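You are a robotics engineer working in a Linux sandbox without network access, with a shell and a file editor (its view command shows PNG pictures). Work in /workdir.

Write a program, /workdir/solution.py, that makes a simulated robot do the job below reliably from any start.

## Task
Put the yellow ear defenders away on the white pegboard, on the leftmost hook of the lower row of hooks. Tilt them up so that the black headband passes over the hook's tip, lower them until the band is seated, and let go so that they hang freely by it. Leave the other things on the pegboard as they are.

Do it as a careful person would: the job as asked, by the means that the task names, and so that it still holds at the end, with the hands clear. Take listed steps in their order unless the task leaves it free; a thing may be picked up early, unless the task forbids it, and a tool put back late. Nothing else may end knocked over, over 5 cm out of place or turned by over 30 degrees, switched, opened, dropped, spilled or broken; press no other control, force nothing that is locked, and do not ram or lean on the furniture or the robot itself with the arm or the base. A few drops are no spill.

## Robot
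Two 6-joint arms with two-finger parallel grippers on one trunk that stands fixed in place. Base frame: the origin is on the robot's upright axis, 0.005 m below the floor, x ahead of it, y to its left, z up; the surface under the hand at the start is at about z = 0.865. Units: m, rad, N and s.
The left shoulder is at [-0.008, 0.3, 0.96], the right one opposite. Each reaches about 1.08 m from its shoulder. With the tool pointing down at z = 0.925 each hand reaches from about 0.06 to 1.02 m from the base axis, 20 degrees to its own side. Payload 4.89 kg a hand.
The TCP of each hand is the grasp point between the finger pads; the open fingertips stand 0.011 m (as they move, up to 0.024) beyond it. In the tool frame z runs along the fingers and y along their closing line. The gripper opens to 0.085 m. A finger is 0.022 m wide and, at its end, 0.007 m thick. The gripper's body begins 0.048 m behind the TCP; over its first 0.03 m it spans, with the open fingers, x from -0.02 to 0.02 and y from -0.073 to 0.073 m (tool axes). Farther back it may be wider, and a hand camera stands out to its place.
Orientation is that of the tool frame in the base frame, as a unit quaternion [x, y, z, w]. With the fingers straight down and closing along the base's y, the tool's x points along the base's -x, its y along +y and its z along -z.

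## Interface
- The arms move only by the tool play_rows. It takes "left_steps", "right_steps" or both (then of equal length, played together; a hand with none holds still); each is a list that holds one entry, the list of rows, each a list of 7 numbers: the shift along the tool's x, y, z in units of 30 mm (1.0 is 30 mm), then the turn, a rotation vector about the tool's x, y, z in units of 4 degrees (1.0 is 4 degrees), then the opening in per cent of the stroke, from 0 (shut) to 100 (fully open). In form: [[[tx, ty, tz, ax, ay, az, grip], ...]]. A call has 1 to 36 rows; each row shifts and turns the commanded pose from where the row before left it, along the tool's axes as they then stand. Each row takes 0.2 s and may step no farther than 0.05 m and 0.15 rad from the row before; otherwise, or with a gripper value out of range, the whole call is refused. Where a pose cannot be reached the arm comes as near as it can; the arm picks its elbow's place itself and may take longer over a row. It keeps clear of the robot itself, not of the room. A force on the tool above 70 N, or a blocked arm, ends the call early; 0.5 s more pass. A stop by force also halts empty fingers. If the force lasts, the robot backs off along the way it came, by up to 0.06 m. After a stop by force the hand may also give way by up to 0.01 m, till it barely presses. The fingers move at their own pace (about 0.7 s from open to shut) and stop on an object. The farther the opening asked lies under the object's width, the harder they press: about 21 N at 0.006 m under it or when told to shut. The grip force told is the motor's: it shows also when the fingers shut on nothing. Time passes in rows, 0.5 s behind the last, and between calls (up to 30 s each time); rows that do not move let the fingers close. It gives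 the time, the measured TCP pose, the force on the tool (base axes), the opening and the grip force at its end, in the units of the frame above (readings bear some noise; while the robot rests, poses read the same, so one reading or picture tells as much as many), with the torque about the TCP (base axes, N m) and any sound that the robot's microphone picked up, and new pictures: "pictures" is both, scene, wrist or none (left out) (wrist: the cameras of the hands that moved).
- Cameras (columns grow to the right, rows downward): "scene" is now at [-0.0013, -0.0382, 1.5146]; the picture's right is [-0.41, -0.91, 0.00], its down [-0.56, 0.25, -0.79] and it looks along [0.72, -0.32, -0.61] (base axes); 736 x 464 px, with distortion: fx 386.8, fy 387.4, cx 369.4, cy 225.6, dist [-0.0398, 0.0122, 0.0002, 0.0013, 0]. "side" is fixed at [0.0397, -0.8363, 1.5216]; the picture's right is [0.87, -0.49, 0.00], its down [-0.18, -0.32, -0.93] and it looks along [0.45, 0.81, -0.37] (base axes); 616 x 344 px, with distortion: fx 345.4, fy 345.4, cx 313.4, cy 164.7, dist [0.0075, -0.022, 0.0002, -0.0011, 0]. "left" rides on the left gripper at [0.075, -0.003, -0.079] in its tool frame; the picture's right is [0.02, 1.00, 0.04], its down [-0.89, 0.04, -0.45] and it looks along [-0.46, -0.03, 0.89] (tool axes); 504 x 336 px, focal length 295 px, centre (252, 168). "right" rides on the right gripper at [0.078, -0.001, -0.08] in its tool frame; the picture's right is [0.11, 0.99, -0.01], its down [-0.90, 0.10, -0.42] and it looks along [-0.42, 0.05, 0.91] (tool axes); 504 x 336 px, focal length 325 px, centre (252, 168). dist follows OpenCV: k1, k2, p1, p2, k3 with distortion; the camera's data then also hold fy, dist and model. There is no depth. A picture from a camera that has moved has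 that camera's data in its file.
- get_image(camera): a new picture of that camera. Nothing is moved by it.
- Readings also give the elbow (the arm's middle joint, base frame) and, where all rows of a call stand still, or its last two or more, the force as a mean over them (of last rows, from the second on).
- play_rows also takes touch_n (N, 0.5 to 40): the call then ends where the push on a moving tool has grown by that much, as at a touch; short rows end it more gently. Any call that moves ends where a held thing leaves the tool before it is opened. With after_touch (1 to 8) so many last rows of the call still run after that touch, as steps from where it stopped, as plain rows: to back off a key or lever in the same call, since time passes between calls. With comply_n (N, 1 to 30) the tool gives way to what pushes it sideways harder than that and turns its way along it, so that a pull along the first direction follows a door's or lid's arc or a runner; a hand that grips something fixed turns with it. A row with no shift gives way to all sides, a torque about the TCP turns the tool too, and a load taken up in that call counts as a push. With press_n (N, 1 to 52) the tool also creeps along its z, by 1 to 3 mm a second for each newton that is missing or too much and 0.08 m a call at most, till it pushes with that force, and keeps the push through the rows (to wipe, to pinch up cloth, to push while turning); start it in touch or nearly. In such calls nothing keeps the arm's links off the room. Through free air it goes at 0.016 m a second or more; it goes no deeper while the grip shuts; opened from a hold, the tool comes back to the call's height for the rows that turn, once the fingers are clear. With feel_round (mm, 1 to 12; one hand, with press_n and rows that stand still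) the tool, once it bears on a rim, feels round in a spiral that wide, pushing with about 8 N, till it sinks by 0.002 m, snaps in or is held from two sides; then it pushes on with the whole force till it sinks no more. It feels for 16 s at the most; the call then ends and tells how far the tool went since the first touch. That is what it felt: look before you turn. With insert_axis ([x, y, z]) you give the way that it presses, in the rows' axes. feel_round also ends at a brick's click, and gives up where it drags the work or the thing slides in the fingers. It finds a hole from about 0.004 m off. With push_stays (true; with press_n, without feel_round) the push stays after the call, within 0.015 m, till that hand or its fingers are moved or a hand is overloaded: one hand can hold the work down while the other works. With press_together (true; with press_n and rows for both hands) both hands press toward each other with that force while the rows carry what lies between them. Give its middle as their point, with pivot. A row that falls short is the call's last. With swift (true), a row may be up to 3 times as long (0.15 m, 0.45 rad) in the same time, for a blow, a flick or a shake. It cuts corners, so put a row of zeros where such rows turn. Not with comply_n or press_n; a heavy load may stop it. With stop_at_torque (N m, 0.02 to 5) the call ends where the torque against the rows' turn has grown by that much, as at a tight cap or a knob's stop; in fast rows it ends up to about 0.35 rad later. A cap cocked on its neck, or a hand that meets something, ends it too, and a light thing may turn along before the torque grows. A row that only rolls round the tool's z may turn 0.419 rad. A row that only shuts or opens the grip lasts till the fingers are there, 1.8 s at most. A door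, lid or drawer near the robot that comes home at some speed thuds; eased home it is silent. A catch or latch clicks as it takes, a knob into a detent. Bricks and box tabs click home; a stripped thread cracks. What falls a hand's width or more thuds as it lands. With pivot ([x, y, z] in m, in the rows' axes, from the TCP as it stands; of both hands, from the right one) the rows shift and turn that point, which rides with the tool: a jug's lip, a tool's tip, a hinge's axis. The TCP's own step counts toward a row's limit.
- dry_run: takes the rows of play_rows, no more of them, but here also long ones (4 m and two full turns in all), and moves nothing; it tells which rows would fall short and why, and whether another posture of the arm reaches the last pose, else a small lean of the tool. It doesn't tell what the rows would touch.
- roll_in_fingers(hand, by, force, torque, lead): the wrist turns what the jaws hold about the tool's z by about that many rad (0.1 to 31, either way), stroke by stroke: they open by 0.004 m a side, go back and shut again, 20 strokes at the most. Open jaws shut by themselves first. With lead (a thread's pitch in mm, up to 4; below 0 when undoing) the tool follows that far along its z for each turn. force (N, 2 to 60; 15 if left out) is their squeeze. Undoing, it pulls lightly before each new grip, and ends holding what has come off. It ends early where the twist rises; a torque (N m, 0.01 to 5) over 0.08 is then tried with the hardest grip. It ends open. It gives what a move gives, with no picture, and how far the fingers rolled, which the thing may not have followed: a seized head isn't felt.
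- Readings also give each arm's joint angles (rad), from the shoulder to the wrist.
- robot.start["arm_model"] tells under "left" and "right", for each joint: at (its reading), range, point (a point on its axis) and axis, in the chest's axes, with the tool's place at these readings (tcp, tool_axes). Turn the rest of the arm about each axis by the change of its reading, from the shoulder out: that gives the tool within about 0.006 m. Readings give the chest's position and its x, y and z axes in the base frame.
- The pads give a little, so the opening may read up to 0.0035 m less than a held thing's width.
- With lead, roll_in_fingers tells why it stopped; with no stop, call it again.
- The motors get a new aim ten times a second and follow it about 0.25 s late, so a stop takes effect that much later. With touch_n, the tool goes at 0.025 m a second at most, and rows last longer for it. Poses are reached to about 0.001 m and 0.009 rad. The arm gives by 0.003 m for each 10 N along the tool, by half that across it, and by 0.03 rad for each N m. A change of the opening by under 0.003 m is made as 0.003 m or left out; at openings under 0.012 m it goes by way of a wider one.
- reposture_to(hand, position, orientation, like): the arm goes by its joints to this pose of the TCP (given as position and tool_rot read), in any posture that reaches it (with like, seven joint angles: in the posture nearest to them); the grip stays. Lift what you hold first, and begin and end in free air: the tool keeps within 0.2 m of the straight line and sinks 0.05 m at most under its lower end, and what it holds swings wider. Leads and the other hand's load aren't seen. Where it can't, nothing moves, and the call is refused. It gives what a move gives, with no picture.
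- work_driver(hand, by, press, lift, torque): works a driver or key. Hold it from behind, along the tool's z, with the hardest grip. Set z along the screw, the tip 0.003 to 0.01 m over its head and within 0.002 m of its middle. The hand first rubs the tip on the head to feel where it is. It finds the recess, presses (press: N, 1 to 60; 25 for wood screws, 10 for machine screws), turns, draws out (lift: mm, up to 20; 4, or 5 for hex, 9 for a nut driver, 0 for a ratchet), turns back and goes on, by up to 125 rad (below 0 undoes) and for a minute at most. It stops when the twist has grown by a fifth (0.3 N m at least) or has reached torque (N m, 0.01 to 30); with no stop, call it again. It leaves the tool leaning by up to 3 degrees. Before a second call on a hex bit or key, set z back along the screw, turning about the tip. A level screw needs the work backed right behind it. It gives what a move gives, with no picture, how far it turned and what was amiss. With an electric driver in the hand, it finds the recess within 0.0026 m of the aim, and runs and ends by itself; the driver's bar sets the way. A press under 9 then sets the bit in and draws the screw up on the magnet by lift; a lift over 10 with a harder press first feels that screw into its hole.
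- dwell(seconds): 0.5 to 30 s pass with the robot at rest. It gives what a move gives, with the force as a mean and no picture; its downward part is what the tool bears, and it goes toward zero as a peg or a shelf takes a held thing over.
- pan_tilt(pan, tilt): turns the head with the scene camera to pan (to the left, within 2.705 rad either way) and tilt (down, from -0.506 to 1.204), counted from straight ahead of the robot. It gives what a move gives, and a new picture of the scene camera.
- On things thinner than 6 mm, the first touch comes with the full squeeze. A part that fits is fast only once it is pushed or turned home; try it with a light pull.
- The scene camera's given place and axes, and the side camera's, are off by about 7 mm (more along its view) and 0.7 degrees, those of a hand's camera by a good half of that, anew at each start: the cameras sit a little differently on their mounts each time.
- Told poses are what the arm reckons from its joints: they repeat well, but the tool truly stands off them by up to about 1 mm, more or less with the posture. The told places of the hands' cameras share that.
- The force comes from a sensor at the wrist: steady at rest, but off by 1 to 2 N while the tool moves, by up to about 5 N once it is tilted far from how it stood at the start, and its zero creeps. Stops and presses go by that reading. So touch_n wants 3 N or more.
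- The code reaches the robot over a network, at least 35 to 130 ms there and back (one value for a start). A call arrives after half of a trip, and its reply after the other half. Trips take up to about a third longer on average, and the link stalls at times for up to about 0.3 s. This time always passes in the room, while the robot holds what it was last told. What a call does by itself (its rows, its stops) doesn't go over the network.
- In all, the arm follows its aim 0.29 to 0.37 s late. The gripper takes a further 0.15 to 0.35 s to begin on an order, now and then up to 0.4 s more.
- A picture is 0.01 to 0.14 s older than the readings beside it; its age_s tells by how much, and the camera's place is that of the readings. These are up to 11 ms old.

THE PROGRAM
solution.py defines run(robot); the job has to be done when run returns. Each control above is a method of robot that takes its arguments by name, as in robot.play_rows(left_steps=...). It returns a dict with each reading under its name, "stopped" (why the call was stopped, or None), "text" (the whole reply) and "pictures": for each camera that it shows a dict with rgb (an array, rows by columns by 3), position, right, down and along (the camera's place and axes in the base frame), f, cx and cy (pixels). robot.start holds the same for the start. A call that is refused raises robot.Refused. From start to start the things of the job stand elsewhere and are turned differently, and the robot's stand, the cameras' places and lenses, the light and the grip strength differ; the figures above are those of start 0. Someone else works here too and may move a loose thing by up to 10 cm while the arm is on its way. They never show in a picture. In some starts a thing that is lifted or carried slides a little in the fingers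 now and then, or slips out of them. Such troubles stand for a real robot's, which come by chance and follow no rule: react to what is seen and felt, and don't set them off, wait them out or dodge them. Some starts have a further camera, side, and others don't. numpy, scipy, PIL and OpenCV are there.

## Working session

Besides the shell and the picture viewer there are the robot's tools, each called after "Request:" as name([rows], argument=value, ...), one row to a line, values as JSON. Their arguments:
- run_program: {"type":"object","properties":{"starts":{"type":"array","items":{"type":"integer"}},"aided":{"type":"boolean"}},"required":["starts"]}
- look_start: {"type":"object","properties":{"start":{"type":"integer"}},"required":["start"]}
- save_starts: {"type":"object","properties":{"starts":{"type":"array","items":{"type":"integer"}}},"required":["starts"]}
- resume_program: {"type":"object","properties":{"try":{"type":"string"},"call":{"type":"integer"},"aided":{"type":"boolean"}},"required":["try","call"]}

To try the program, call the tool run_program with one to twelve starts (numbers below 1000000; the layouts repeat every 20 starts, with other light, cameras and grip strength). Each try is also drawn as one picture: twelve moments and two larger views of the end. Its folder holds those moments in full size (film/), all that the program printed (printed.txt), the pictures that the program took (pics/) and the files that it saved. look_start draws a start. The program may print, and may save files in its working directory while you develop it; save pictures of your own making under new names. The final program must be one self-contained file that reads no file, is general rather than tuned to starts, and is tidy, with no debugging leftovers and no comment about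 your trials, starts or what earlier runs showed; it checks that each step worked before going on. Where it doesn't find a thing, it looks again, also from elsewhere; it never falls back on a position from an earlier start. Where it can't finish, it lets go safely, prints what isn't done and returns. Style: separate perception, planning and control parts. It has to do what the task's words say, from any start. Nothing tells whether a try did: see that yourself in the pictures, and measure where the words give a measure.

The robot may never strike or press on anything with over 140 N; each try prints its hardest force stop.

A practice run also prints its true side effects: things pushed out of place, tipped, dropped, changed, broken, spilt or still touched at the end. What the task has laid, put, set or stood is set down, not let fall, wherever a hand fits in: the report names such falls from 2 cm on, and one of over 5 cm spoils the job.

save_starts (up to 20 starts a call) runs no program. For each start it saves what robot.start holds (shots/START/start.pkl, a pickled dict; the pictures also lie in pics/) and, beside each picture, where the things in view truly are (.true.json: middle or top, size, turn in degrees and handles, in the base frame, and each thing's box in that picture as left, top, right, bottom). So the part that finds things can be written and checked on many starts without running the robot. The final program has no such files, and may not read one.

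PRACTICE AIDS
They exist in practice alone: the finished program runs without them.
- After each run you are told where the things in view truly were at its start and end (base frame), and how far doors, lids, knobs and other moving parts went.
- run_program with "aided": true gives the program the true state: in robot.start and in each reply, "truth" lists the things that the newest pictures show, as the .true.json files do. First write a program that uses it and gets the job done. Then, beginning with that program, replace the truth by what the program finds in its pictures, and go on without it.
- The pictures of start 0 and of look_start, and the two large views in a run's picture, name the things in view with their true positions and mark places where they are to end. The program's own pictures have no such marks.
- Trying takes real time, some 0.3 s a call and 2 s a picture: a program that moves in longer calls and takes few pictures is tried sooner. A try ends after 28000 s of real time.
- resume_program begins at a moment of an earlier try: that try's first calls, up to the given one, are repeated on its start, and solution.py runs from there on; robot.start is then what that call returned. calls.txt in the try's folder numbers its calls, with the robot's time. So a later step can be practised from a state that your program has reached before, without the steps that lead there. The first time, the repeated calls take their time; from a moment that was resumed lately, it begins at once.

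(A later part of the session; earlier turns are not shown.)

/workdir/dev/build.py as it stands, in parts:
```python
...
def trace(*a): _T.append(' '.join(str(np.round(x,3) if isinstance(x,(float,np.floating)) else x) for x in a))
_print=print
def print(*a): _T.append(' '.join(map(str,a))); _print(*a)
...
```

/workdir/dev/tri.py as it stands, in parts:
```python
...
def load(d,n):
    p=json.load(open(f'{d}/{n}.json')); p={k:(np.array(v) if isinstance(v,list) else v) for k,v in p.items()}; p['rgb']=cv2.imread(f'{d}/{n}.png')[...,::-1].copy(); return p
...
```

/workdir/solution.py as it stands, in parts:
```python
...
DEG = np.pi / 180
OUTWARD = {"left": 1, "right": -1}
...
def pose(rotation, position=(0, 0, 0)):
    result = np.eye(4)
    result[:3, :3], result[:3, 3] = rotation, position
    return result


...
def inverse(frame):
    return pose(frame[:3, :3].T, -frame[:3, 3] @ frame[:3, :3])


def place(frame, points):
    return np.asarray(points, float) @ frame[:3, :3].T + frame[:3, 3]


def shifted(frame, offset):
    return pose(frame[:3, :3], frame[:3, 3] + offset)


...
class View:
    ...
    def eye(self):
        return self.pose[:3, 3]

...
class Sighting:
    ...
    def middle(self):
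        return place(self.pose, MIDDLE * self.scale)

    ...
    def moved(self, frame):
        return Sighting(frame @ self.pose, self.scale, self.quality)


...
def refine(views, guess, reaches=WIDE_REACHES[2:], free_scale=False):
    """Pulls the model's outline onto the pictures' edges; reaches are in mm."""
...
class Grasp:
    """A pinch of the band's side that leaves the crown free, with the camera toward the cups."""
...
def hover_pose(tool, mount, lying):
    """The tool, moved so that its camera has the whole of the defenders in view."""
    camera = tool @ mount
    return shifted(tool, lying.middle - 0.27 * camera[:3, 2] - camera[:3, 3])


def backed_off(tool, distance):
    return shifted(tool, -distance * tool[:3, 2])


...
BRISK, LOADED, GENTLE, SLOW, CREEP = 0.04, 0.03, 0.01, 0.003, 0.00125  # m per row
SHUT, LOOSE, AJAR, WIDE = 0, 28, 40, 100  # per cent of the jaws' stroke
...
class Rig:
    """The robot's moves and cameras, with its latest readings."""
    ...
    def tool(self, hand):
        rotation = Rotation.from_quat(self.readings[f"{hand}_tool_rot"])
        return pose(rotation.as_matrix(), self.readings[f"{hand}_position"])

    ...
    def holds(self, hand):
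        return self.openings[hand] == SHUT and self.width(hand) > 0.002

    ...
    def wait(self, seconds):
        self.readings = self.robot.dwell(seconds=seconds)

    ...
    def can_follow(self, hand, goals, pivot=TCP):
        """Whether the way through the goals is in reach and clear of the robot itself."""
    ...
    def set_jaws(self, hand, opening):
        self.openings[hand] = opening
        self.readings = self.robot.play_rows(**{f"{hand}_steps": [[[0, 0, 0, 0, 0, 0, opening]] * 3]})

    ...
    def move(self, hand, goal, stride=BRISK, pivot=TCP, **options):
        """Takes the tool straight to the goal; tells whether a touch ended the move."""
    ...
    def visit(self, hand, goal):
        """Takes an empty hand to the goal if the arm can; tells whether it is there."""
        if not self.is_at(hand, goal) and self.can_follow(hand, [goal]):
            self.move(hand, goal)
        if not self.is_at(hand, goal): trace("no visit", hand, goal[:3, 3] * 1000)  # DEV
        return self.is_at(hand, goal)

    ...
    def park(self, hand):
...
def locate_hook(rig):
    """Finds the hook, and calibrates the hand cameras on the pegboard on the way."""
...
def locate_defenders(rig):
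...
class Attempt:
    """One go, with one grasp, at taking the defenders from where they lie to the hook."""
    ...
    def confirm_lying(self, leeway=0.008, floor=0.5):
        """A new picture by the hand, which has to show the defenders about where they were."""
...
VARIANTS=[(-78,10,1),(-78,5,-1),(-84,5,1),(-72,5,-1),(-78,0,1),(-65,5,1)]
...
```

```bash
cd /workdir && cat dev/tile.py; ls runs/015_start2/pics | tr '\n' ' ' | cut -c1-900; grep play_rows runs/015_start2/trace.txt | sed -n 12,30p | cut -c1-150
```

```text
import cv2, numpy as np, sys
def tile(ims, cols, scale=1.0):
    ims=[cv2.resize(i,None,fx=scale,fy=scale,interpolation=cv2.INTER_AREA if scale<1 else cv2.INTER_CUBIC) for i in ims]
    h=max(i.shape[0] for i in ims); w=max(i.shape[1] for i in ims)
    rows=(len(ims)+cols-1)//cols
    o=np.zeros((rows*h,cols*w,3),np.uint8)
    for k,i in enumerate(ims):
        o[k//cols*h:k//cols*h+i.shape[0],k%cols*w:k%cols*w+i.shape[1]]=i
    return o
if __name__=='__main__':
    out,cols,scale=sys.argv[1],int(sys.argv[2]),float(sys.argv[3])
    ims=[]
    for f in sys.argv[4:]:
        i=cv2.imread(f); cv2.putText(i,f[-45:],(3,14),0,0.45,(0,255,0),1); ims.append(i)
    cv2.imwrite(out,tile(ims,cols,scale))
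000_left.json 000_left.png 000_right.json 000_right.png 000_scene.json 000_scene.png 000_side.json 000_side.png 006_scene.json 006_scene.png 009_left.json 009_left.png 013_left.json 013_left.png 016_left.json 016_left.png 022_right.json 022_right.png 026_right.json 026_right.png 029_right.json 029_right.png 033_scene.json 033_scene.png 036_right.json 036_right.png 038_right.json 038_right.png 041_right.json 041_right.png 042_scene.json 042_scene.png 044_right.json 044_right.png 046_right.json 046_right.png 049_right.json 049_right.png 057_scene.json 057_scene.png 061_left.json 061_left.png 064_left.json 064_left.png 067_left.json 067_left.png 068_scene.json 068_scene.png 070_left.json 070_left.png 079_scene.json 079_scene.png 082_right.json 082_right.png 084_right.json 084_right.png 087_right.json 087_right.png 088_scene.json 088_scene.png 090_right.json 090_right.png 098_scene.json 098_
  [31] play_rows 49.5 right 3 [0.389, -0.0007, 1.0397] F[0.7, -0.3, 0.4] w0.0591 
  [33] play_rows 55.2 right 3 [0.4004, 0.0118, 0.9223] F[0.1, 0.5, -0.4] w0.0591 
  [36] play_rows 57.2 right 3 [0.4003, 0.0117, 0.9228] F[0.3, 0.0, 0.4] w0.0508 
  [38] play_rows 58.9 right 4 [0.3999, 0.0125, 1.0419] F[0.4, -0.2, -2.8] w0.0508 
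  [42] play_rows 73.3 right 3 [0.4001, 0.0121, 0.9266] F[0.3, 0.1, -2.0] w0.0508 stopped in row 3 (right hand): the force on the tool changed by as mu
  [43] play_rows 75.0 right 3 [0.4001, 0.0121, 0.9266] F[0.1, 0.0, 0.2] w0.0604 
  [44] play_rows 77.0 right 6 [0.3862, -0.0015, 1.0409] F[0.8, 0.1, -0.1] w0.0604 
  [46] play_rows 81.4 right 18 [0.3321, -0.6008, 1.3789] F[-0.5, -0.2, 0.6] w0.0851 
  [49] play_rows 93.0 left 20 [0.3443, 0.0032, 1.0775] F[1.0, -0.2, 0.6] w0.0851 
  [51] play_rows 94.9 left 2 [0.3893, -0.0019, 1.0378] F[0.3, -0.5, 0.1] w0.0591 
  [53] play_rows 100.8 left 4 [0.4025, 0.0124, 0.9237] F[1.4, -0.9, 1.5] w0.0591 stopped in row 4 (left hand): the force on the tool changed by as muc
  [56] play_rows 102.7 left 3 [0.4024, 0.0124, 0.9238] F[1.0, -0.4, 0.6] w0.0508 
  [58] play_rows 104.5 left 4 [0.4034, 0.012, 1.0362] F[0.8, -0.1, 0.4] w0.0403 stopped in row 4 (left hand): the held thing left the tool; the comman
  [60] play_rows 108.2 left 3 [0.4034, 0.012, 1.0363] F[1.3, -0.2, 0.4] w0.0601 
  [61] play_rows 109.4 left 2 [0.389, -0.0023, 1.0343] F[0.9, -0.5, -0.3] w0.0601 
  [63] play_rows 114.2 left 20 [0.3308, 0.6014, 1.3779] F[-0.6, 1.0, -0.4] w0.0851 
  [65] play_rows 125.5 right 16 [0.3306, -0.0141, 1.0667] F[0.0, -0.1, -0.1] w0.0851 
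  [67] play_rows 128.1 right 4 [0.4133, 0.012, 1.0362] F[0.5, -0.1, -0.1] w0.0591 
  [69] play_rows 134.0 right 3 [0.4265, 0.0242, 0.9233] F[0.7, -0.4, 1.3] w0.0591 stopped in row 3 (right hand): the force on the tool changed by as m
```

```bash
cd /workdir && P=runs/015_start2/pics; python dev/tile.py dev/a.png 3 0.9 $P/038_right.png $P/041_right.png $P/044_right.png $P/064_left.png $P/067_left.png $P/070_left.png
```

```text
(no output)
```

View /workdir/dev/a.png

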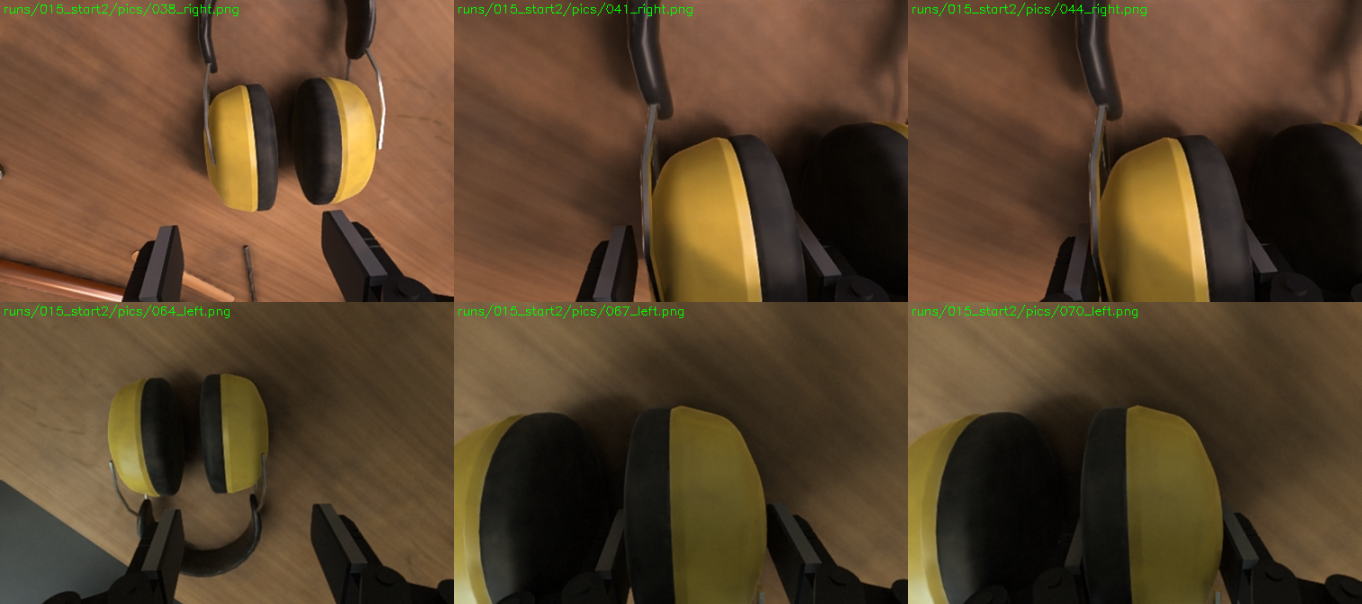

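```bash
cd /workdir && cat > dev/cup.py <<'E'

@dataclass
class TestGrasp:
    hand: str
    side: int
    v: tuple
    def tool_pose(self, s):
        k,a,b=self.v[:3]
        if k=='c': return s.pose @ pose(np.column_stack([-Y, -X, -Z]), np.array([self.side*0.038, a/1000, 0])*s.scale + b/1000*Z+self.side*0.001*X)
        return backed_off(Grasp(self.hand,self.side,a*DEG,self.v[3]*DEG).tool_pose(s),b/1000-0.007)

def _run(robot):
    rig=Rig(robot)
    for x in OUTWARD: rig.park(x)
    hook=locate_hook(rig)
    def ear(cam):
        E=[x for x in robot.get_image(camera=cam)['truth'] if 'ear' in x['name']]; return E[0] if E else ear('scene')
    lying=None; res={}
    for v in VARIANTS:
        lying=lying or locate_defenders(rig); op=70 if v[0]=='c' else AJAR
        for h,side in ('left',-1),('left',1):
            a=Attempt(rig,hook,lying,TestGrasp(h,side,v))
            if rig.can_follow(h,[backed_off(a.grasp_pose,0.15),a.grasp_pose]): break
        try:
            rig.move(h, hover_pose(a.grasp_pose, rig.mounts[h], a.lying), pivot=a.held.middle)
            far, a.lying = a.confirm_lying(leeway=0.05, floor=0.6)
            rig.openings[h]=op
            rig.move(h, backed_off(a.grasp_pose, 0.1), LOADED)
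            near,_=a.confirm_lying()
            lying=a.lying = refine([far, near], a.lying, free_scale=True); T=a.grasp_pose
            t=rig.move(h,T,touch_n=6); a.confirm_lying(floor=0.3)
            rig.set_jaws(h,SHUT); assert rig.holds(h); F=rig.readings[h+'_grasp_force']
        except (Setback,AssertionError) as e:
            rig.openings[h]=op; rig.move(h,shifted(rig.tool(h),0.1*Z)); rig.park(h); lying=None; continue
        def rec():
            E=ear(h); return E['tilt'],place(inverse(rig.tool(h)),E['centre'])[2]*1000
        try:
            z0=rec()[1]; rig.move(h,shifted(T,0.12*Z),LOADED); rig.wait(5); r=rec(); o=f'{r[0]}/{r[1]-z0:.0f}'
            rig.move(h,T,touch_n=4)
        except Setback: o='SLIP'; rig.wait(1); lying=None
        res.setdefault(v,[]).append(o+'t'*t); rig.set_jaws(h,op); rig.move(h,backed_off(T,0.12),0.02)
        if not lying: rig.park(h)
    _print(F)
    for v in res: _print(v,*res[v])
E
python dev/build.py && echo "VARIANTS=[('b',85,3,0),('c',-78,13),('b',85,7,0),('b',55,5,10)]*5" >> solution.py && cat dev/cup.py >> solution.py; python - <<'E'
import pickle,glob
for d in sorted(glob.glob('/workdir/runs/00[5-7]_*')):
    try: L=pickle.load(open(d+'/log.pkl','rb'))
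    except Exception: continue
    try: print(d.split('start')[1],max(max(o[-1].get('left_grasp_force',0),o[-1].get('right_grasp_force',0)) for o in L),end='; ')
    except Exception as e: pass
E
```

```text
2 38.4; 9 37.4; 10 33.2; 11 31.1; 12 42.2; 13 29.2; 14 0.2; 15 29.4; 16 23.2; 17 44.2; 18 27.2; 19 40.2; 20 41.3; 21 33.2; 
```

Request:
run_program(starts=[0,2,20,21], aided=true)

```text
start 0: the program ran to its end; ended at 530 s after 289 calls; force stops 0; side effects: none; picture: runs/016_start0/film.png
truly, at the start (base frame, m): ear defenders middle [0.392, -0.265, 0.906], turned -14.0 degrees; bottom left pegboard hook top [0.918, 0.017, 1.327], turned -90.0 degrees
truly, at the end (base frame, m): ear defenders middle [0.345, -0.082, 0.906], turned 55.0 degrees; bottom left pegboard hook top [0.918, 0.017, 1.327], turned -90.0 degrees; 13 mm spanner middle [0.515, -0.142, 0.868], turned 87.0 degrees; flux brush middle [0.508, 0.099, 0.868], turned 116.0 degrees; right bench drawer middle [0.377, 0.113, 0.734], slid to 0.0 (shut 0.0, open 0.36); middle bench drawer middle [0.373, -0.336, 0.734], slid to 0.0 (shut 0.0, open 0.36); wooden putty spatula middle [0.592, 0.14, 0.866], turned 102.0 degrees; sanding block middle [0.501, -0.429, 0.88], turned 85.0 degrees; copper pipe middle [0.666, 0.021, 0.875], turned 90.0 degrees
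truly, parts that move: parts scale tare button slides from 0 (shut) to 2 (open) mm: -0 at the start, -0 to -0 on the way, -0 at the end; top right small parts cabinet drawer slides from 0 (shut) to 125 (open) mm: 0 at the start, 0 to 0 on the way, 0 at the end; second right small parts cabinet drawer slides from 0 (shut) to 125 (open) mm: 0 at the start, 0 to 0 on the way, 0 at the end; first aid cabinet door turns from 0 (shut) to 105 (open) degrees: 0 at the start, 0 to 0 on the way, 0 at the end; top middle small parts cabinet drawer slides from 0 (shut) to 125 (open) mm: 0 at the start, 0 to 0 on the way, 0 at the end; third right small parts cabinet drawer slides from 0 (shut) to 125 (open) mm: 0 at the start, 0 to 0 on the way, 0 at the end; second middle small parts cabinet drawer slides from 0 (shut) to 125 (open) mm: 0 at the start, 0 to 0 on the way, 0 at the end; bottom right small parts cabinet drawer slides from 0 (shut) to 125 (open) mm: 0 at the start, 0 to 0 on the way, 0 at the end
20.7
('c', -78, 13) 1/0 2/0 1/0
('b', 85, 7, 0) 2/3 2/2 SLIP 8/6
('b', 55, 5, 10) 7/9 7/8 7/8 22/19t 7/8
('b', 85, 3, 0) SLIP 3/3 3/4

start 2: the program ran to its end; ended at 576 s after 322 calls; force stops 0; side effects: none; picture: runs/016_start2/film.png
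truly, at the start (base frame, m): ear defenders middle [0.347, 0.013, 0.911], turned 135.0 degrees; bottom left pegboard hook top [0.935, 0.036, 1.332], turned -88.0 degrees
truly, at the end (base frame, m): ear defenders middle [0.241, -0.047, 0.911], turned -176.0 degrees; bottom left pegboard hook top [0.935, 0.036, 1.332], turned -88.0 degrees; 13 mm spanner middle [0.531, -0.189, 0.873], turned 48.0 degrees; sanding block middle [0.502, -0.36, 0.885], turned 85.0 degrees; right bench drawer middle [0.39, 0.107, 0.739], slid to 0.0 (shut 0.0, open 0.36); middle bench drawer middle [0.407, -0.342, 0.739], slid to 0.0 (shut 0.0, open 0.36); wooden putty spatula middle [0.597, 0.105, 0.871], turned 89.0 degrees; flux brush middle [0.561, 0.18, 0.873], turned 48.0 degrees; copper pipe middle [0.668, 0.037, 0.88], turned 103.0 degrees
truly, parts that move: parts scale tare button slides from 0 (shut) to 2 (open) mm: -0 at the start, -0 to -0 on the way, -0 at the end; top right small parts cabinet drawer slides from 0 (shut) to 125 (open) mm: 0 at the start, 0 to 0 on the way, 0 at the end; second right small parts cabinet drawer slides from 0 (shut) to 125 (open) mm: 0 at the start, 0 to 0 on the way, 0 at the end; first aid cabinet door turns from 0 (shut) to 105 (open) degrees: 0 at the start, 0 to 0 on the way, 0 at the end; top middle small parts cabinet drawer slides from 0 (shut) to 125 (open) mm: 0 at the start, 0 to 0 on the way, 0 at the end; third right small parts cabinet drawer slides from 0 (shut) to 125 (open) mm: 0 at the start, 0 to 0 on the way, 0 at the end; second middle small parts cabinet drawer slides from 0 (shut) to 125 (open) mm: 0 at the start, 0 to 0 on the way, 0 at the end; bottom right small parts cabinet drawer slides from 0 (shut) to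 125 (open) mm: 0 at the start, 0 to 0 on the way, 0 at the end
37.6
('c', -78, 13) 4/12 1/7 1/0 0/0 0/-0
('b', 85, 7, 0) 0/0 32/31 1/0 32/31 30/27
('b', 55, 5, 10) 4/6 4/6 3/5 4/5 24/15
('b', 85, 3, 0) 0/1 29/26 0/1 0/0

start 20: the program ran to its end; ended at 606 s after 330 calls; force stops 0; side effects: ear defenders was dropped, not set down; picture: runs/016_start20/film.png
truly, at the start (base frame, m): ear defenders middle [0.392, -0.265, 0.906], turned -14.0 degrees; bottom left pegboard hook top [0.918, 0.017, 1.327], turned -90.0 degrees
truly, at the end (base frame, m): ear defenders middle [0.21, -0.184, 0.906], turned 19.0 degrees; bottom left pegboard hook top [0.918, 0.017, 1.327], turned -90.0 degrees; 13 mm spanner middle [0.515, -0.142, 0.868], turned 87.0 degrees; flux brush middle [0.508, 0.099, 0.868], turned 116.0 degrees; right bench drawer middle [0.377, 0.113, 0.734], slid to 0.0 (shut 0.0, open 0.36); middle bench drawer middle [0.373, -0.336, 0.734], slid to 0.0 (shut 0.0, open 0.36); sanding block middle [0.501, -0.429, 0.88], turned 85.0 degrees; wooden putty spatula middle [0.592, 0.14, 0.866], turned 102.0 degrees; copper pipe middle [0.666, 0.021, 0.875], turned 90.0 degrees; bolt middle [0.677, -0.185, 0.874], turned 126.0 degrees
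truly, parts that move: parts scale tare button slides from 0 (shut) to 2 (open) mm: -0 at the start, -0 to -0 on the way, -0 at the end; top right small parts cabinet drawer slides from 0 (shut) to 125 (open) mm: 0 at the start, 0 to 0 on the way, 0 at the end; second right small parts cabinet drawer slides from 0 (shut) to 125 (open) mm: 0 at the start, 0 to 0 on the way, 0 at the end; first aid cabinet door turns from 0 (shut) to 105 (open) degrees: 0 at the start, 0 to 0 on the way, 0 at the end; top middle small parts cabinet drawer slides from 0 (shut) to 125 (open) mm: 0 at the start, 0 to 0 on the way, 0 at the end; third right small parts cabinet drawer slides from 0 (shut) to 125 (open) mm: 0 at the start, 0 to 0 on the way, 0 at the end; second middle small parts cabinet drawer slides from 0 (shut) to 125 (open) mm: 0 at the start, 0 to 0 on the way, 0 at the end; bottom right small parts cabinet drawer slides from 0 (shut) to 125 (open) mm: 0 at the start, 0 to 0 on the way, 0 at the end
40.8
('b', 85, 3, 0) 1/0 SLIP SLIP 1/1
('c', -78, 13) 0/-0 7/18 SLIP 0/1 SLIP
('b', 85, 7, 0) 0/0 SLIP SLIP SLIP SLIP
('b', 55, 5, 10) 2/2 2/2 25/19 21/20 3/4

start 21: the program crashed; ended at 150 s after 89 calls; force stops 0; side effects: none; picture: runs/016_start21/film.png
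truly, at the start (base frame, m): ear defenders middle [0.349, -0.094, 0.9], turned 153.0 degrees; bottom left pegboard hook top [0.998, -0.035, 1.32], turned -97.0 degrees
truly, at the end (base frame, m): ear defenders middle [0.279, -0.207, 0.9], turned 163.0 degrees; bottom left pegboard hook top [0.998, -0.035, 1.32], turned -97.0 degrees; 13 mm spanner middle [0.557, -0.196, 0.862], turned 37.0 degrees; sanding block middle [0.507, -0.397, 0.873], turned 42.0 degrees; middle bench drawer middle [0.419, -0.329, 0.728], slid to 0.0 (shut 0.0, open 0.36)
truly, parts that move: parts scale tare button slides from 0 (shut) to 2 (open) mm: -0 at the start, -0 to -0 on the way, -0 at the end; top right small parts cabinet drawer slides from 0 (shut) to 125 (open) mm: 0 at the start, 0 to 0 on the way, 0 at the end; second right small parts cabinet drawer slides from 0 (shut) to 125 (open) mm: 0 at the start, 0 to 0 on the way, 0 at the end; first aid cabinet door turns from 0 (shut) to 105 (open) degrees: 0 at the start, 0 to 0 on the way, 0 at the end; top middle small parts cabinet drawer slides from 0 (shut) to 125 (open) mm: 0 at the start, 0 to 0 on the way, 0 at the end; third right small parts cabinet drawer slides from 0 (shut) to 125 (open) mm: 0 at the start, 0 to 0 on the way, 0 at the end; second middle small parts cabinet drawer slides from 0 (shut) to 125 (open) mm: 0 at the start, 0 to 0 on the way, 0 at the end; bottom right small parts cabinet drawer slides from 0 (shut) to 125 (open) mm: 0 at the start, 0 to 0 on the way, 0 at the end
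Traceback (most recent call last):
  File "solution.py", line 1154, in _run
    rig.move(h, hover_pose(a.grasp_pose, rig.mounts[h], a.lying), pivot=a.held.middle)
    ~~~~~~~~^^^^^^^^^^^^^^^^^^^^^^^^^^^^^^^^^^^^^^^^^^^^^^^^^^^^^^^^^^^^^^^^^^^^^^^^^^
  File "solution.py", line 825, in move
    raise Setback(f"the {hand} hand cannot reach {np.round(goal[:3, 3], 2).tolist()}")
<run_path>.Setback: the left hand cannot reach [0.3, -0.22, 1.06]

During handling of the above exception, another exception occurred:

Traceback (most recent call last):
  File "solution.py", line 1126, in run
    try: _run(r)
         ~~~~^^^
  File "solution.py", line 1163, in _run
    rig.openings[h]=op; rig.move(h,shifted(rig.tool(h),0.1*Z)); rig.park(h); lying=None; continue
                        ~~~~~~~~^^^^^^^^^^^^^^^^^^^^^^^^^^^^^^
  File "solution.py", line 825, in move
    raise Setback(f"the {hand} hand cannot reach {np.round(goal[:3, 3], 2).tolist()}")
<run_path>.Setback: the left hand cannot reach [0.3, -0.21, 1.17]
```

```bash
cd /workdir && python - <<'E'
import pickle,numpy as np
from scipy.spatial.transform import Rotation as R
for d in ['runs/016_start0','runs/016_start2','runs/016_start20','runs/016_start21']:
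    L=pickle.load(open(d+'/log.pkl','rb')); print(d)
    bench=[t for t in L[0][2]['truth'] if 'ear' in t['name']][0]['centre'][2]-0.041
    for i,(n,k,o) in enumerate(L):
        if n=='play_rows' and 'left_steps' in k and k['left_steps'][0][0]==[0]*7 and o['left_width']<0.03:
            M=R.from_quat(o['left_tool_rot']).as_matrix()
            nx=[x for x in L[i+1:] if x[0]=='play_rows'][0][2]
            print(' tilt %.0f z %.1f Fz %.1f w %.1f -> %.1f'%(np.degrees(np.arccos(-M[2,2])),(o['left_position'][2]-bench)*1000,o['left_contact_force'][2],o['left_width']*1000,nx['left_width']*1000),end=';')
    print()
E
grep -h "^prongs\|^hook [0-9]" runs/016_*/trace.txt | cut -c1-220; grep -v "dry\|get_image" runs/016_start21/trace.txt | tail -22 | cut -c1-170
```

```text
runs/016_start0
 tilt 10 z 31.5 Fz 0.7 w 10.4 -> 10.4; tilt 6 z 26.4 Fz 1.4 w 12.8 -> 11.6; tilt 10 z 26.1 Fz 0.3 w 10.0 -> 10.0; tilt 10 z 32.1 Fz 1.1 w 10.4 -> 10.4; tilt 6 z 25.4 Fz 1.7 w 12.8 -> 11.6; tilt 10 z 27.2 Fz 0.4 w 10.4 -> 10.4; tilt 10 z 31.5 Fz 1.6 w 10.4 -> 0.0; tilt 7 z 25.4 Fz 1.5 w 12.8 -> 11.6; tilt 10 z 26.1 Fz 1.0 w 10.0 -> 10.4; tilt 11 z 31.6 Fz 0.7 w 10.4 -> 10.4; tilt 6 z 25.7 Fz 2.3 w 12.8 -> 11.6; tilt 6 z 25.0 Fz 3.5 w 12.8 -> 11.6;
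runs/016_start2
 tilt 10 z 33.8 Fz -0.4 w 10.6 -> 10.6; tilt 6 z 27.0 Fz 0.8 w 12.5 -> 11.9; tilt 10 z 28.3 Fz 0.3 w 10.6 -> 10.6; tilt 10 z 33.8 Fz 0.3 w 10.6 -> 10.9; tilt 7 z 25.9 Fz 2.2 w 12.5 -> 11.6; tilt 11 z 30.3 Fz 0.3 w 10.6 -> 11.2; tilt 10 z 31.8 Fz 0.1 w 10.6 -> 10.6; tilt 6 z 26.0 Fz -0.3 w 11.9 -> 11.9; tilt 10 z 28.8 Fz -0.5 w 10.6 -> 10.6; tilt 10 z 34.1 Fz -0.2 w 10.6 -> 11.2; tilt 6 z 25.5 Fz 1.5 w 11.9 -> 11.6; tilt 12 z 26.5 Fz -0.3 w 10.6 -> 10.6; tilt 11 z 32.2 Fz -0.5 w 10.6 -> 11.2; tilt 6 z 25.2 Fz 0.3 w 11.9 -> 11.9;
runs/016_start20
 tilt 10 z 33.0 Fz 0.4 w 10.4 -> 10.4; tilt 10 z 37.7 Fz -0.1 w 10.4 -> 10.4; tilt 6 z 30.0 Fz 1.9 w 12.1 -> 12.1; tilt 10 z 32.9 Fz 0.2 w 10.4 -> 0.0; tilt 10 z 37.8 Fz -0.5 w 10.4 -> 0.0; tilt 6 z 30.5 Fz 2.3 w 12.1 -> 12.1; tilt 10 z 33.3 Fz 0.0 w 10.4 -> 0.0; tilt 10 z 36.0 Fz -0.2 w 10.4 -> 0.0; tilt 6 z 29.2 Fz 0.2 w 12.1 -> 12.1; tilt 10 z 36.8 Fz -0.9 w 10.4 -> 0.0; tilt 7 z 29.3 Fz 0.1 w 12.1 -> 12.1; tilt 10 z 33.3 Fz -0.8 w 10.4 -> 10.4; tilt 10 z 36.2 Fz -1.3 w 10.4 -> 0.0; tilt 6 z 29.1 Fz 0.2 w 10.4 -> 10.4;
runs/016_start21
 tilt 10 z 30.0 Fz 0.5 w 10.5 -> 10.5; tilt 6 z 25.6 Fz 2.8 w 12.4 -> 0.0;
prongs [(76.0, 489.0, 0.58), (88.0, 285.0, 0.48), (66.0, 285.0, 0.39), (333.0, 285.0, 0.26), (253.0, 486.0, 0.15), (88.0, 301.0, 0.12), (222.0, 495.0, 0.09)]
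hook 2 9.241 44.0 [ 0. 17. 17.]
prongs [(76.0, 490.0, 0.55), (88.0, 285.0, 0.49), (67.0, 285.0, 0.45), (255.0, 490.0, 0.33), (333.0, 286.0, 0.32), (76.0, 294.0, 0.11), (219.0, 496.0, 0.11)]
hook 2 10.178 44.0 [ 0.  18.4 18.4]
prongs [(88.0, 313.0, 0.42), (78.0, 520.0, 0.4), (67.0, 313.0, 0.39), (336.0, 316.0, 0.3), (258.0, 522.0, 0.21), (178.0, 448.0, 0.14), (175.0, 111.0, 0.12)]
hook 2 9.633 46.0 [ 0.  19.4 14.1]
prongs [(88.0, 285.0, 0.56), (76.0, 490.0, 0.53), (66.0, 285.0, 0.52), (255.0, 489.0, 0.3), (333.0, 286.0, 0.27), (177.0, 415.0, 0.17), (268.0, 505.0, 0.12)]
hook 2 10.55 44.0 [ 0.  17.7 17.7]
  [69] play_rows 118.3 left 5 [0.4125, -0.1795, 1.0581] F[0.7, 0.2, -0.7] w0.0344 
confirm (0.93, array([-0.7, -0.8, -0.4]))
  [71] play_rows 119.9 left 4 [0.3916, -0.2524, 0.981] F[0.7, 0.4, -0.4] w0.0344 
confirm (0.94, array([-0.3,  0.5,  0.2]))
  [73] play_rows 124.5 left 3 [0.3855, -0.2436, 0.8847] F[-0.3, -0.2, 1.1] w0.0344 
confirm (0.86, array([-0. ,  0.1,  1. ]))
  [75] play_rows 126.2 left 3 [0.3857, -0.2436, 0.8846] F[1.2, 0.0, 2.8] w0.0124 
  [77] play_rows 127.9 left 4 [0.3849, -0.2434, 1.0039] F[-0.6, 0.0, 0.2] w0.0 stopped in row 4 (left hand): the held thing left the tool; the comman
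  [78] dwell 129.4 {'seconds': 1}
  [79] play_rows 131.1 left 3 [0.3849, -0.2434, 1.0037] F[-0.7, 0.2, 0.2] w0.0341 
  [80] play_rows 131.9 left 1 [0.3941, -0.253, 1.0036] F[-0.4, -0.5, -0.3] w0.0341 
  [82] play_rows 137.3 left 24 [0.3252, 0.6003, 1.3767] F[-0.3, 0.0, -0.2] w0.0853 
  [83] pan_tilt 138.4 {'pan': 0, 'tilt': 0.85}
found [ 295.5 -208.7  893. ] 0.908
  [86] play_rows 147.1 left 23 [0.3033, -0.2151, 1.0659] F[1.2, 0.0, 0.5] w0.0853 
short left 0.007 0.017
  [87] play_rows 147.9 left 1 [0.3035, -0.2147, 1.0659] F[0.7, 0.1, 0.2] w0.0853 
short left 0.007 0.015
  [88] play_rows 149.3 left 3 [0.3037, -0.215, 1.068] F[0.8, 0.1, -0.3] w0.0341 
short left 0.098 0.0
  [89] play_rows 150.1 left 3 [0.3037, -0.215, 1.068] F[0.7, 0.3, -0.4] w0.0341 
short left 0.098 0.0
```

```bash
cd /workdir && grep -v "dry\|get_image\|confirm" runs/016_start0/trace.txt | grep -B1 -A8 "left 3 .* w0.01 $" | cut -c1-190 | head -14; python - <<'E'
import pickle,numpy as np,glob,re
num=lambda s:np.array([float(x) for x in re.findall(r'-?\d+\.?\d*',s)])
for d in sorted(glob.glob('runs/00[6-8]_*')):
    L=pickle.load(open(d+'/log.pkl','rb')); T=open(d+'/trace.txt').read().split('\n')
    E=[t for t in L[0][2]['truth'] if 'ear' in t['name']]
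    if not E: continue
    E=E[0]; bench=E['centre'][2]-E['size'][2]/2
    print(d[5:],np.round(E['size'],4),[ (round(num(l[5:])[2]-bench*1000,1),num(l[5:])[3]) for l in T if l.startswith('lying')],'slips',sum('slipped' in l for l in T))
E
```

```text
  [88] play_rows 154.9 left 3 [0.3564, -0.1311, 0.891] F[-0.8, 0.0, 0.4] w0.034 
  [90] play_rows 157.0 left 3 [0.3564, -0.131, 0.8911] F[-0.4, 0.0, 0.3] w0.01 
  [92] play_rows 158.6 left 4 [0.3556, -0.1311, 1.0111] F[-1.0, -0.1, -2.3] w0.01 
  [93] dwell 164.2 {'seconds': 5}
  [95] play_rows 165.6 left 3 [0.3556, -0.1314, 0.9913] F[-1.0, 0.3, 0.2] w0.0 stopped in row 1 (left hand): the held thing left the tool; the comman
  [96] dwell 167.1 {'seconds': 1}
  [97] play_rows 169.0 left 3 [0.3556, -0.1313, 0.9913] F[-0.9, 0.1, 0.3] w0.034 
  [98] play_rows 170.2 left 2 [0.3574, -0.1101, 1.0091] F[-0.6, -0.5, -0.3] w0.034 
  [100] play_rows 175.2 left 21 [0.33, 0.6009, 1.379] F[-0.4, 0.0, -0.4] w0.0852 
  [101] pan_tilt 176.2 {'pan': 0, 'tilt': 0.85}
--
  [213] play_rows 380.4 left 3 [0.2702, -0.115, 0.891] F[-1.3, 0.3, 0.2] w0.034 
  [215] play_rows 382.4 left 3 [0.2701, -0.1149, 0.8911] F[-1.5, 0.6, 1.0] w0.01 
  [217] play_rows 384.0 left 4 [0.2702, -0.1154, 1.0101] F[-0.8, 0.3, -2.3] w0.0104 
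006_start2 [0.126 0.191 0.082] [(np.float64(35.1), np.float64(1.0)), (np.float64(33.7), np.float64(1.007))] slips 0
006_start9 [0.126 0.191 0.082] [(np.float64(31.4), np.float64(0.998)), (np.float64(30.9), np.float64(1.009))] slips 0
007_start10 [0.126 0.191 0.082] [(np.float64(22.3), np.float64(0.933)), (np.float64(32.5), np.float64(1.007))] slips 0
007_start11 [0.126 0.191 0.082] [(np.float64(37.3), np.float64(0.963)), (np.float64(34.6), np.float64(1.011))] slips 0
007_start12 [0.126 0.191 0.082] [(np.float64(27.0), np.float64(0.988)), (np.float64(34.4), np.float64(1.009))] slips 0
007_start13 [0.126 0.191 0.082] [(np.float64(37.7), np.float64(0.981)), (np.float64(30.9), np.float64(1.007))] slips 0
007_start14 [0.126 0.191 0.082] [(np.float64(30.5), np.float64(0.989)), (np.float64(29.5), np.float64(0.979)), (np.float64(30.5), np.float64(0.986)), (np.float64(29.7), np.float64(0.992)), (np.float64(30.7), np.float64(0.988)), (np.float64(29.9), np.float64(0.984)), (np.float64(29.8), np.float64(0.993)), (np.float64(29.9), np.float64(0.981))] slips 0
007_start15 [0.126 0.191 0.082] [(np.float64(30.6), np.float64(0.994)), (np.float64(27.9), np.float64(1.009))] slips 0
007_start16 [0.126 0.191 0.082] [(np.float64(40.7), np.float64(0.989)), (np.float64(34.9), np.float64(1.009))] slips 0
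007_start17 [0.126 0.191 0.082] [(np.float64(35.3), np.float64(0.989)), (np.float64(31.6), np.float64(1.016))] slips 0
007_start18 [0.126 0.191 0.082] [(np.float64(18.7), np.float64(0.987)), (np.float64(34.4), np.float64(1.008))] slips 0
007_start19 [0.126 0.191 0.082] [(np.float64(37.4), np.float64(0.995)), (np.float64(38.0), np.float64(0.99)), (np.float64(33.0), np.float64(1.01))] slips 0
007_start20 [0.126 0.191 0.082] [(np.float64(23.3), np.float64(1.0)), (np.float64(38.2), np.float64(1.008)), (np.float64(23.6), np.float64(1.0)), (np.float64(39.1), np.float64(1.005))] slips 0
007_start21 [0.126 0.191 0.082] [(np.float64(32.9), np.float64(1.0)), (np.float64(33.6), np.float64(0.992)), (np.float64(32.7), np.float64(1.014)), (np.float64(33.3), np.float64(0.999)), (np.float64(33.3), np.float64(1.013))] slips 0Traceback (most recent call last):
  File "<stdin>", line 4, in <module>
FileNotFoundError: [Errno 2] No such file or directory: 'runs/008_start14/log.pkl'
```

```bash
cd /workdir && python - <<'E'
s=open('dev/cup.py').read()
s=s.replace('''            t=rig.move(h,T,touch_n=6); a.confirm_lying(floor=0.3)
''','''            t=rig.move(h,shifted(T,0.008*Z),touch_n=6)
            rig.move(h,shifted(T,-0.014*Z),SLOW,touch_n=4); dz=rig.tool(h)[2,3]-T[2,3]; T=shifted(T,(dz+0.002)*Z); rig.move(h,T); trace('touch',dz*1000)
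            a.confirm_lying(floor=0.3)
''')
s=s.replace('''            rig.move(h,T,touch_n=4)
''','''            T=shifted(T,[*(np.array([0.37,-0.05])-lying.middle[:2]),0]); lying=lying.moved(pose(np.eye(3),[*(np.array([0.37,-0.05])-lying.middle[:2]),0]))
            rig.move(h,shifted(T,0.06*Z),LOADED); rig.move(h,T,touch_n=4)
''')
s=s.replace('rig.move(h,shifted(rig.tool(h),0.1*Z)); rig.park','rig.visit(h,shifted(rig.tool(h),0.1*Z)); rig.park')
open('dev/cup.py','w').write(s)
E
python dev/build.py && echo "VARIANTS=[('b',35,5,5),('b',45,5,7),('b',55,5,8),('c',-78,14),('b',45,5,20)]*5" >> solution.py && cat dev/cup.py >> solution.py
```

```text
(no output)
```

Request:
run_program(starts=[0,2,20,21], aided=true)

```text
start 0: the program crashed; ended at 449 s after 274 calls; force stops 0; side effects: none; picture: runs/017_start0/film.png
truly, at the start (base frame, m): ear defenders middle [0.392, -0.265, 0.906], turned -14.0 degrees; bottom left pegboard hook top [0.918, 0.017, 1.327], turned -90.0 degrees
truly, at the end (base frame, m): ear defenders middle [0.32, -0.074, 0.906], turned 35.0 degrees; bottom left pegboard hook top [0.918, 0.017, 1.327], turned -90.0 degrees; 13 mm spanner middle [0.515, -0.142, 0.868], turned 87.0 degrees; flux brush middle [0.508, 0.099, 0.868], turned 116.0 degrees; copper pipe middle [0.666, 0.021, 0.875], turned 90.0 degrees; right bench drawer middle [0.377, 0.113, 0.734], slid to 0.0 (shut 0.0, open 0.36); wooden putty spatula middle [0.592, 0.14, 0.866], turned 102.0 degrees; bolt middle [0.677, -0.185, 0.874], turned 126.0 degrees; middle bench drawer middle [0.373, -0.336, 0.734], slid to 0.0 (shut 0.0, open 0.36); sanding block middle [0.501, -0.429, 0.88], turned 85.0 degrees; nut middle [0.721, -0.168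, 0.869], turned 30.0 degrees; washer middle [0.75, -0.076, 0.866], turned 94.0 degrees; parts scale tare button middle [0.747, 0.015, 0.884], slid to -0.0 (shut 0.0, open 0.002); pine board middle [0.632, -0.4, 0.884], turned 98.0 degrees
truly, parts that move: parts scale tare button slides from 0 (shut) to 2 (open) mm: -0 at the start, -0 to -0 on the way, -0 at the end; top right small parts cabinet drawer slides from 0 (shut) to 125 (open) mm: 0 at the start, 0 to 0 on the way, 0 at the end; second right small parts cabinet drawer slides from 0 (shut) to 125 (open) mm: 0 at the start, 0 to 0 on the way, 0 at the end; first aid cabinet door turns from 0 (shut) to 105 (open) degrees: 0 at the start, 0 to 0 on the way, 0 at the end; top middle small parts cabinet drawer slides from 0 (shut) to 125 (open) mm: 0 at the start, 0 to 0 on the way, 0 at the end; third right small parts cabinet drawer slides from 0 (shut) to 125 (open) mm: 0 at the start, 0 to 0 on the way, 0 at the end; second middle small parts cabinet drawer slides from 0 (shut) to 125 (open) mm: 0 at the start, 0 to 0 on the way, 0 at the end; bottom right small parts cabinet drawer slides from 0 (shut) to 125 (open) mm: 0 at the start, 0 to 0 on the way, 0 at the end
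Traceback (most recent call last):
  File "solution.py", line 1126, in run
    try: _run(r)
         ~~~~^^^
  File "solution.py", line 1173, in _run
    res.setdefault(v,[]).append(o+'t'*t); rig.set_jaws(h,op); rig.move(h,backed_off(T,0.12),0.02)
                                                              ~~~~~~~~^^^^^^^^^^^^^^^^^^^^^^^^^^^
  File "solution.py", line 825, in move
    raise Setback(f"the {hand} hand cannot reach {np.round(goal[:3, 3], 2).tolist()}")
<run_path>.Setback: the left hand cannot reach [0.35, -0.08, 1.04]

start 2: the program ran to its end; ended at 780 s after 468 calls; force stops 0; side effects: none; picture: runs/017_start2/film.png
truly, at the start (base frame, m): ear defenders middle [0.347, 0.013, 0.911], turned 135.0 degrees; bottom left pegboard hook top [0.935, 0.036, 1.332], turned -88.0 degrees
truly, at the end (base frame, m): ear defenders middle [0.366, -0.056, 0.911], turned 175.0 degrees; bottom left pegboard hook top [0.935, 0.036, 1.332], turned -88.0 degrees; 13 mm spanner middle [0.531, -0.189, 0.873], turned 48.0 degrees; sanding block middle [0.502, -0.36, 0.885], turned 85.0 degrees; copper pipe middle [0.668, 0.037, 0.88], turned 103.0 degrees; wooden putty spatula middle [0.597, 0.105, 0.871], turned 89.0 degrees; bolt middle [0.734, -0.191, 0.878], turned 72.0 degrees; middle bench drawer middle [0.407, -0.342, 0.739], slid to 0.0 (shut 0.0, open 0.36); nut middle [0.762, -0.117, 0.878], turned 123.0 degrees; flux brush middle [0.561, 0.18, 0.873], turned 48.0 degrees; right bench drawer middle [0.39, 0.107, 0.739], slid to 0.0 (shut 0.0, open 0.36); pine board middle [0.675, -0.417, 0.889], turned 105.0 degrees; washer middle [0.806, -0.031, 0.871], turned 101.0 degrees; cross screwdriver middle [0.775, -0.349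, 0.885], turned 94.0 degrees
truly, parts that move: parts scale tare button slides from 0 (shut) to 2 (open) mm: -0 at the start, -0 to -0 on the way, -0 at the end; top right small parts cabinet drawer slides from 0 (shut) to 125 (open) mm: 0 at the start, 0 to 0 on the way, 0 at the end; second right small parts cabinet drawer slides from 0 (shut) to 125 (open) mm: 0 at the start, 0 to 0 on the way, 0 at the end; first aid cabinet door turns from 0 (shut) to 105 (open) degrees: 0 at the start, 0 to 0 on the way, 0 at the end; top middle small parts cabinet drawer slides from 0 (shut) to 125 (open) mm: 0 at the start, 0 to 0 on the way, 0 at the end; third right small parts cabinet drawer slides from 0 (shut) to 125 (open) mm: 0 at the start, 0 to 0 on the way, 0 at the end; second middle small parts cabinet drawer slides from 0 (shut) to 125 (open) mm: 0 at the start, 0 to 0 on the way, 0 at the end; bottom right small parts cabinet drawer slides from 0 (shut) to 125 (open) mm: 0 at the start, 0 to 0 on the way, 0 at the end
37.8
('b', 35, 5, 5) SLIP 0/-0 1/0 1/1 13/12
('b', 45, 5, 7) 0/1 12/9 11/7 1/2 1/1
('b', 55, 5, 8) 4/6 22/15 SLIP 4/5 5/6
('c', -78, 14) 1/1 0/1 0/0 5/11
('b', 45, 5, 20) 1/1 32/34 14/11 1/1 1/1

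start 20: the program ran to its end; ended at 770 s after 469 calls; force stops 0; side effects: none; picture: runs/017_start20/film.png
truly, at the start (base frame, m): ear defenders middle [0.392, -0.265, 0.906], turned -14.0 degrees; bottom left pegboard hook top [0.918, 0.017, 1.327], turned -90.0 degrees
truly, at the end (base frame, m): ear defenders middle [0.372, -0.043, 0.906], turned 13.0 degrees; bottom left pegboard hook top [0.918, 0.017, 1.327], turned -90.0 degrees; flux brush middle [0.508, 0.099, 0.868], turned 116.0 degrees; 13 mm spanner middle [0.519, -0.14, 0.868], turned 87.0 degrees; right bench drawer middle [0.377, 0.113, 0.734], slid to 0.0 (shut 0.0, open 0.36); wooden putty spatula middle [0.592, 0.14, 0.866], turned 102.0 degrees; copper pipe middle [0.666, 0.021, 0.875], turned 90.0 degrees; sponge middle [0.536, 0.342, 0.881]; middle bench drawer middle [0.373, -0.336, 0.734], slid to 0.0 (shut 0.0, open 0.36)
truly, parts that move: parts scale tare button slides from 0 (shut) to 2 (open) mm: -0 at the start, -0 to -0 on the way, -0 at the end; top right small parts cabinet drawer slides from 0 (shut) to 125 (open) mm: 0 at the start, 0 to 0 on the way, 0 at the end; second right small parts cabinet drawer slides from 0 (shut) to 125 (open) mm: 0 at the start, 0 to 0 on the way, 0 at the end; first aid cabinet door turns from 0 (shut) to 105 (open) degrees: 0 at the start, 0 to 0 on the way, 0 at the end; top middle small parts cabinet drawer slides from 0 (shut) to 125 (open) mm: 0 at the start, 0 to 0 on the way, 0 at the end; third right small parts cabinet drawer slides from 0 (shut) to 125 (open) mm: 0 at the start, 0 to 0 on the way, 0 at the end; second middle small parts cabinet drawer slides from 0 (shut) to 125 (open) mm: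 0 at the start, 0 to 0 on the way, 0 at the end; bottom right small parts cabinet drawer slides from 0 (shut) to 125 (open) mm: 0 at the start, 0 to 0 on the way, 0 at the end
41.0
('b', 35, 5, 5) SLIP 2/1 1/1 0/1 1/0
('b', 45, 5, 7) 7/5 18/12 2/2 1/2 2/2
('c', -78, 14) SLIP SLIP SLIP 0/-0
('b', 45, 5, 20) 1/1 1/1 17/13 1/2 1/2
('b', 55, 5, 8) 4/4 SLIP 26/18 4/4

start 21: the program ran to its end; ended at 699 s after 459 calls; force stops 0; side effects: none; picture: runs/017_start21/film.png
truly, at the start (base frame, m): ear defenders middle [0.349, -0.094, 0.9], turned 153.0 degrees; bottom left pegboard hook top [0.998, -0.035, 1.32], turned -97.0 degrees
truly, at the end (base frame, m): ear defenders middle [0.37, -0.058, 0.9], turned -144.0 degrees; bottom left pegboard hook top [0.998, -0.035, 1.32], turned -97.0 degrees; 13 mm spanner middle [0.557, -0.196, 0.862], turned 37.0 degrees; flux brush middle [0.628, 0.084, 0.862], turned 87.0 degrees; copper pipe middle [0.734, 0.022, 0.869], turned 91.0 degrees; wooden putty spatula middle [0.708, 0.077, 0.86], turned 83.0 degrees; right bench drawer middle [0.47, 0.118, 0.728], slid to 0.0 (shut 0.0, open 0.36); sanding block middle [0.507, -0.397, 0.873], turned 42.0 degrees; parts scale tare button middle [0.809, -0.012, 0.878], slid to -0.0 (shut 0.0, open 0.002); middle bench drawer middle [0.419, -0.329, 0.728], slid to 0.0 (shut 0.0, open 0.36); nut middle [0.811, -0.139, 0.862], turned 99.0 degrees; bolt middle [0.797, -0.217, 0.867], turned 98.0 degrees; washer middle [0.833, -0.079, 0.86], turned -95.0 degrees; pine board middle [0.672, -0.428, 0.877], turned 77.0 degrees; copper elbow middle [0.81, 0.177, 0.87], turned 107.0 degrees
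truly, parts that move: parts scale tare button slides from 0 (shut) to 2 (open) mm: -0 at the start, -0 to -0 on the way, -0 at the end; top right small parts cabinet drawer slides from 0 (shut) to 125 (open) mm: 0 at the start, 0 to 0 on the way, 0 at the end; second right small parts cabinet drawer slides from 0 (shut) to 125 (open) mm: 0 at the start, 0 to 0 on the way, 0 at the end; first aid cabinet door turns from 0 (shut) to 105 (open) degrees: 0 at the start, 0 to 0 on the way, 0 at the end; top middle small parts cabinet drawer slides from 0 (shut) to 125 (open) mm: 0 at the start, 0 to 0 on the way, 0 at the end; third right small parts cabinet drawer slides from 0 (shut) to 125 (open) mm: 0 at the start, 0 to 0 on the way, 0 at the end; second middle small parts cabinet drawer slides from 0 (shut) to 125 (open) mm: 0 at the start, 0 to 0 on the way, 0 at the end; bottom right small parts cabinet drawer slides from 0 (shut) to 125 (open) mm: 0 at the start, 0 to 0 on the way, 0 at the end
32.9
('b', 35, 5, 5) 1/0 3/3 14/11 0/1 0/1
('b', 45, 5, 7) 1/2 12/8 SLIP 1/2 4/5
('b', 55, 5, 8) 20/17 2/4 5/7 5/7 18/13
('b', 45, 5, 20) 1/1 1/2 1/2 1/1 1/2
('c', -78, 14) 1/-0 0/0 0/1
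```

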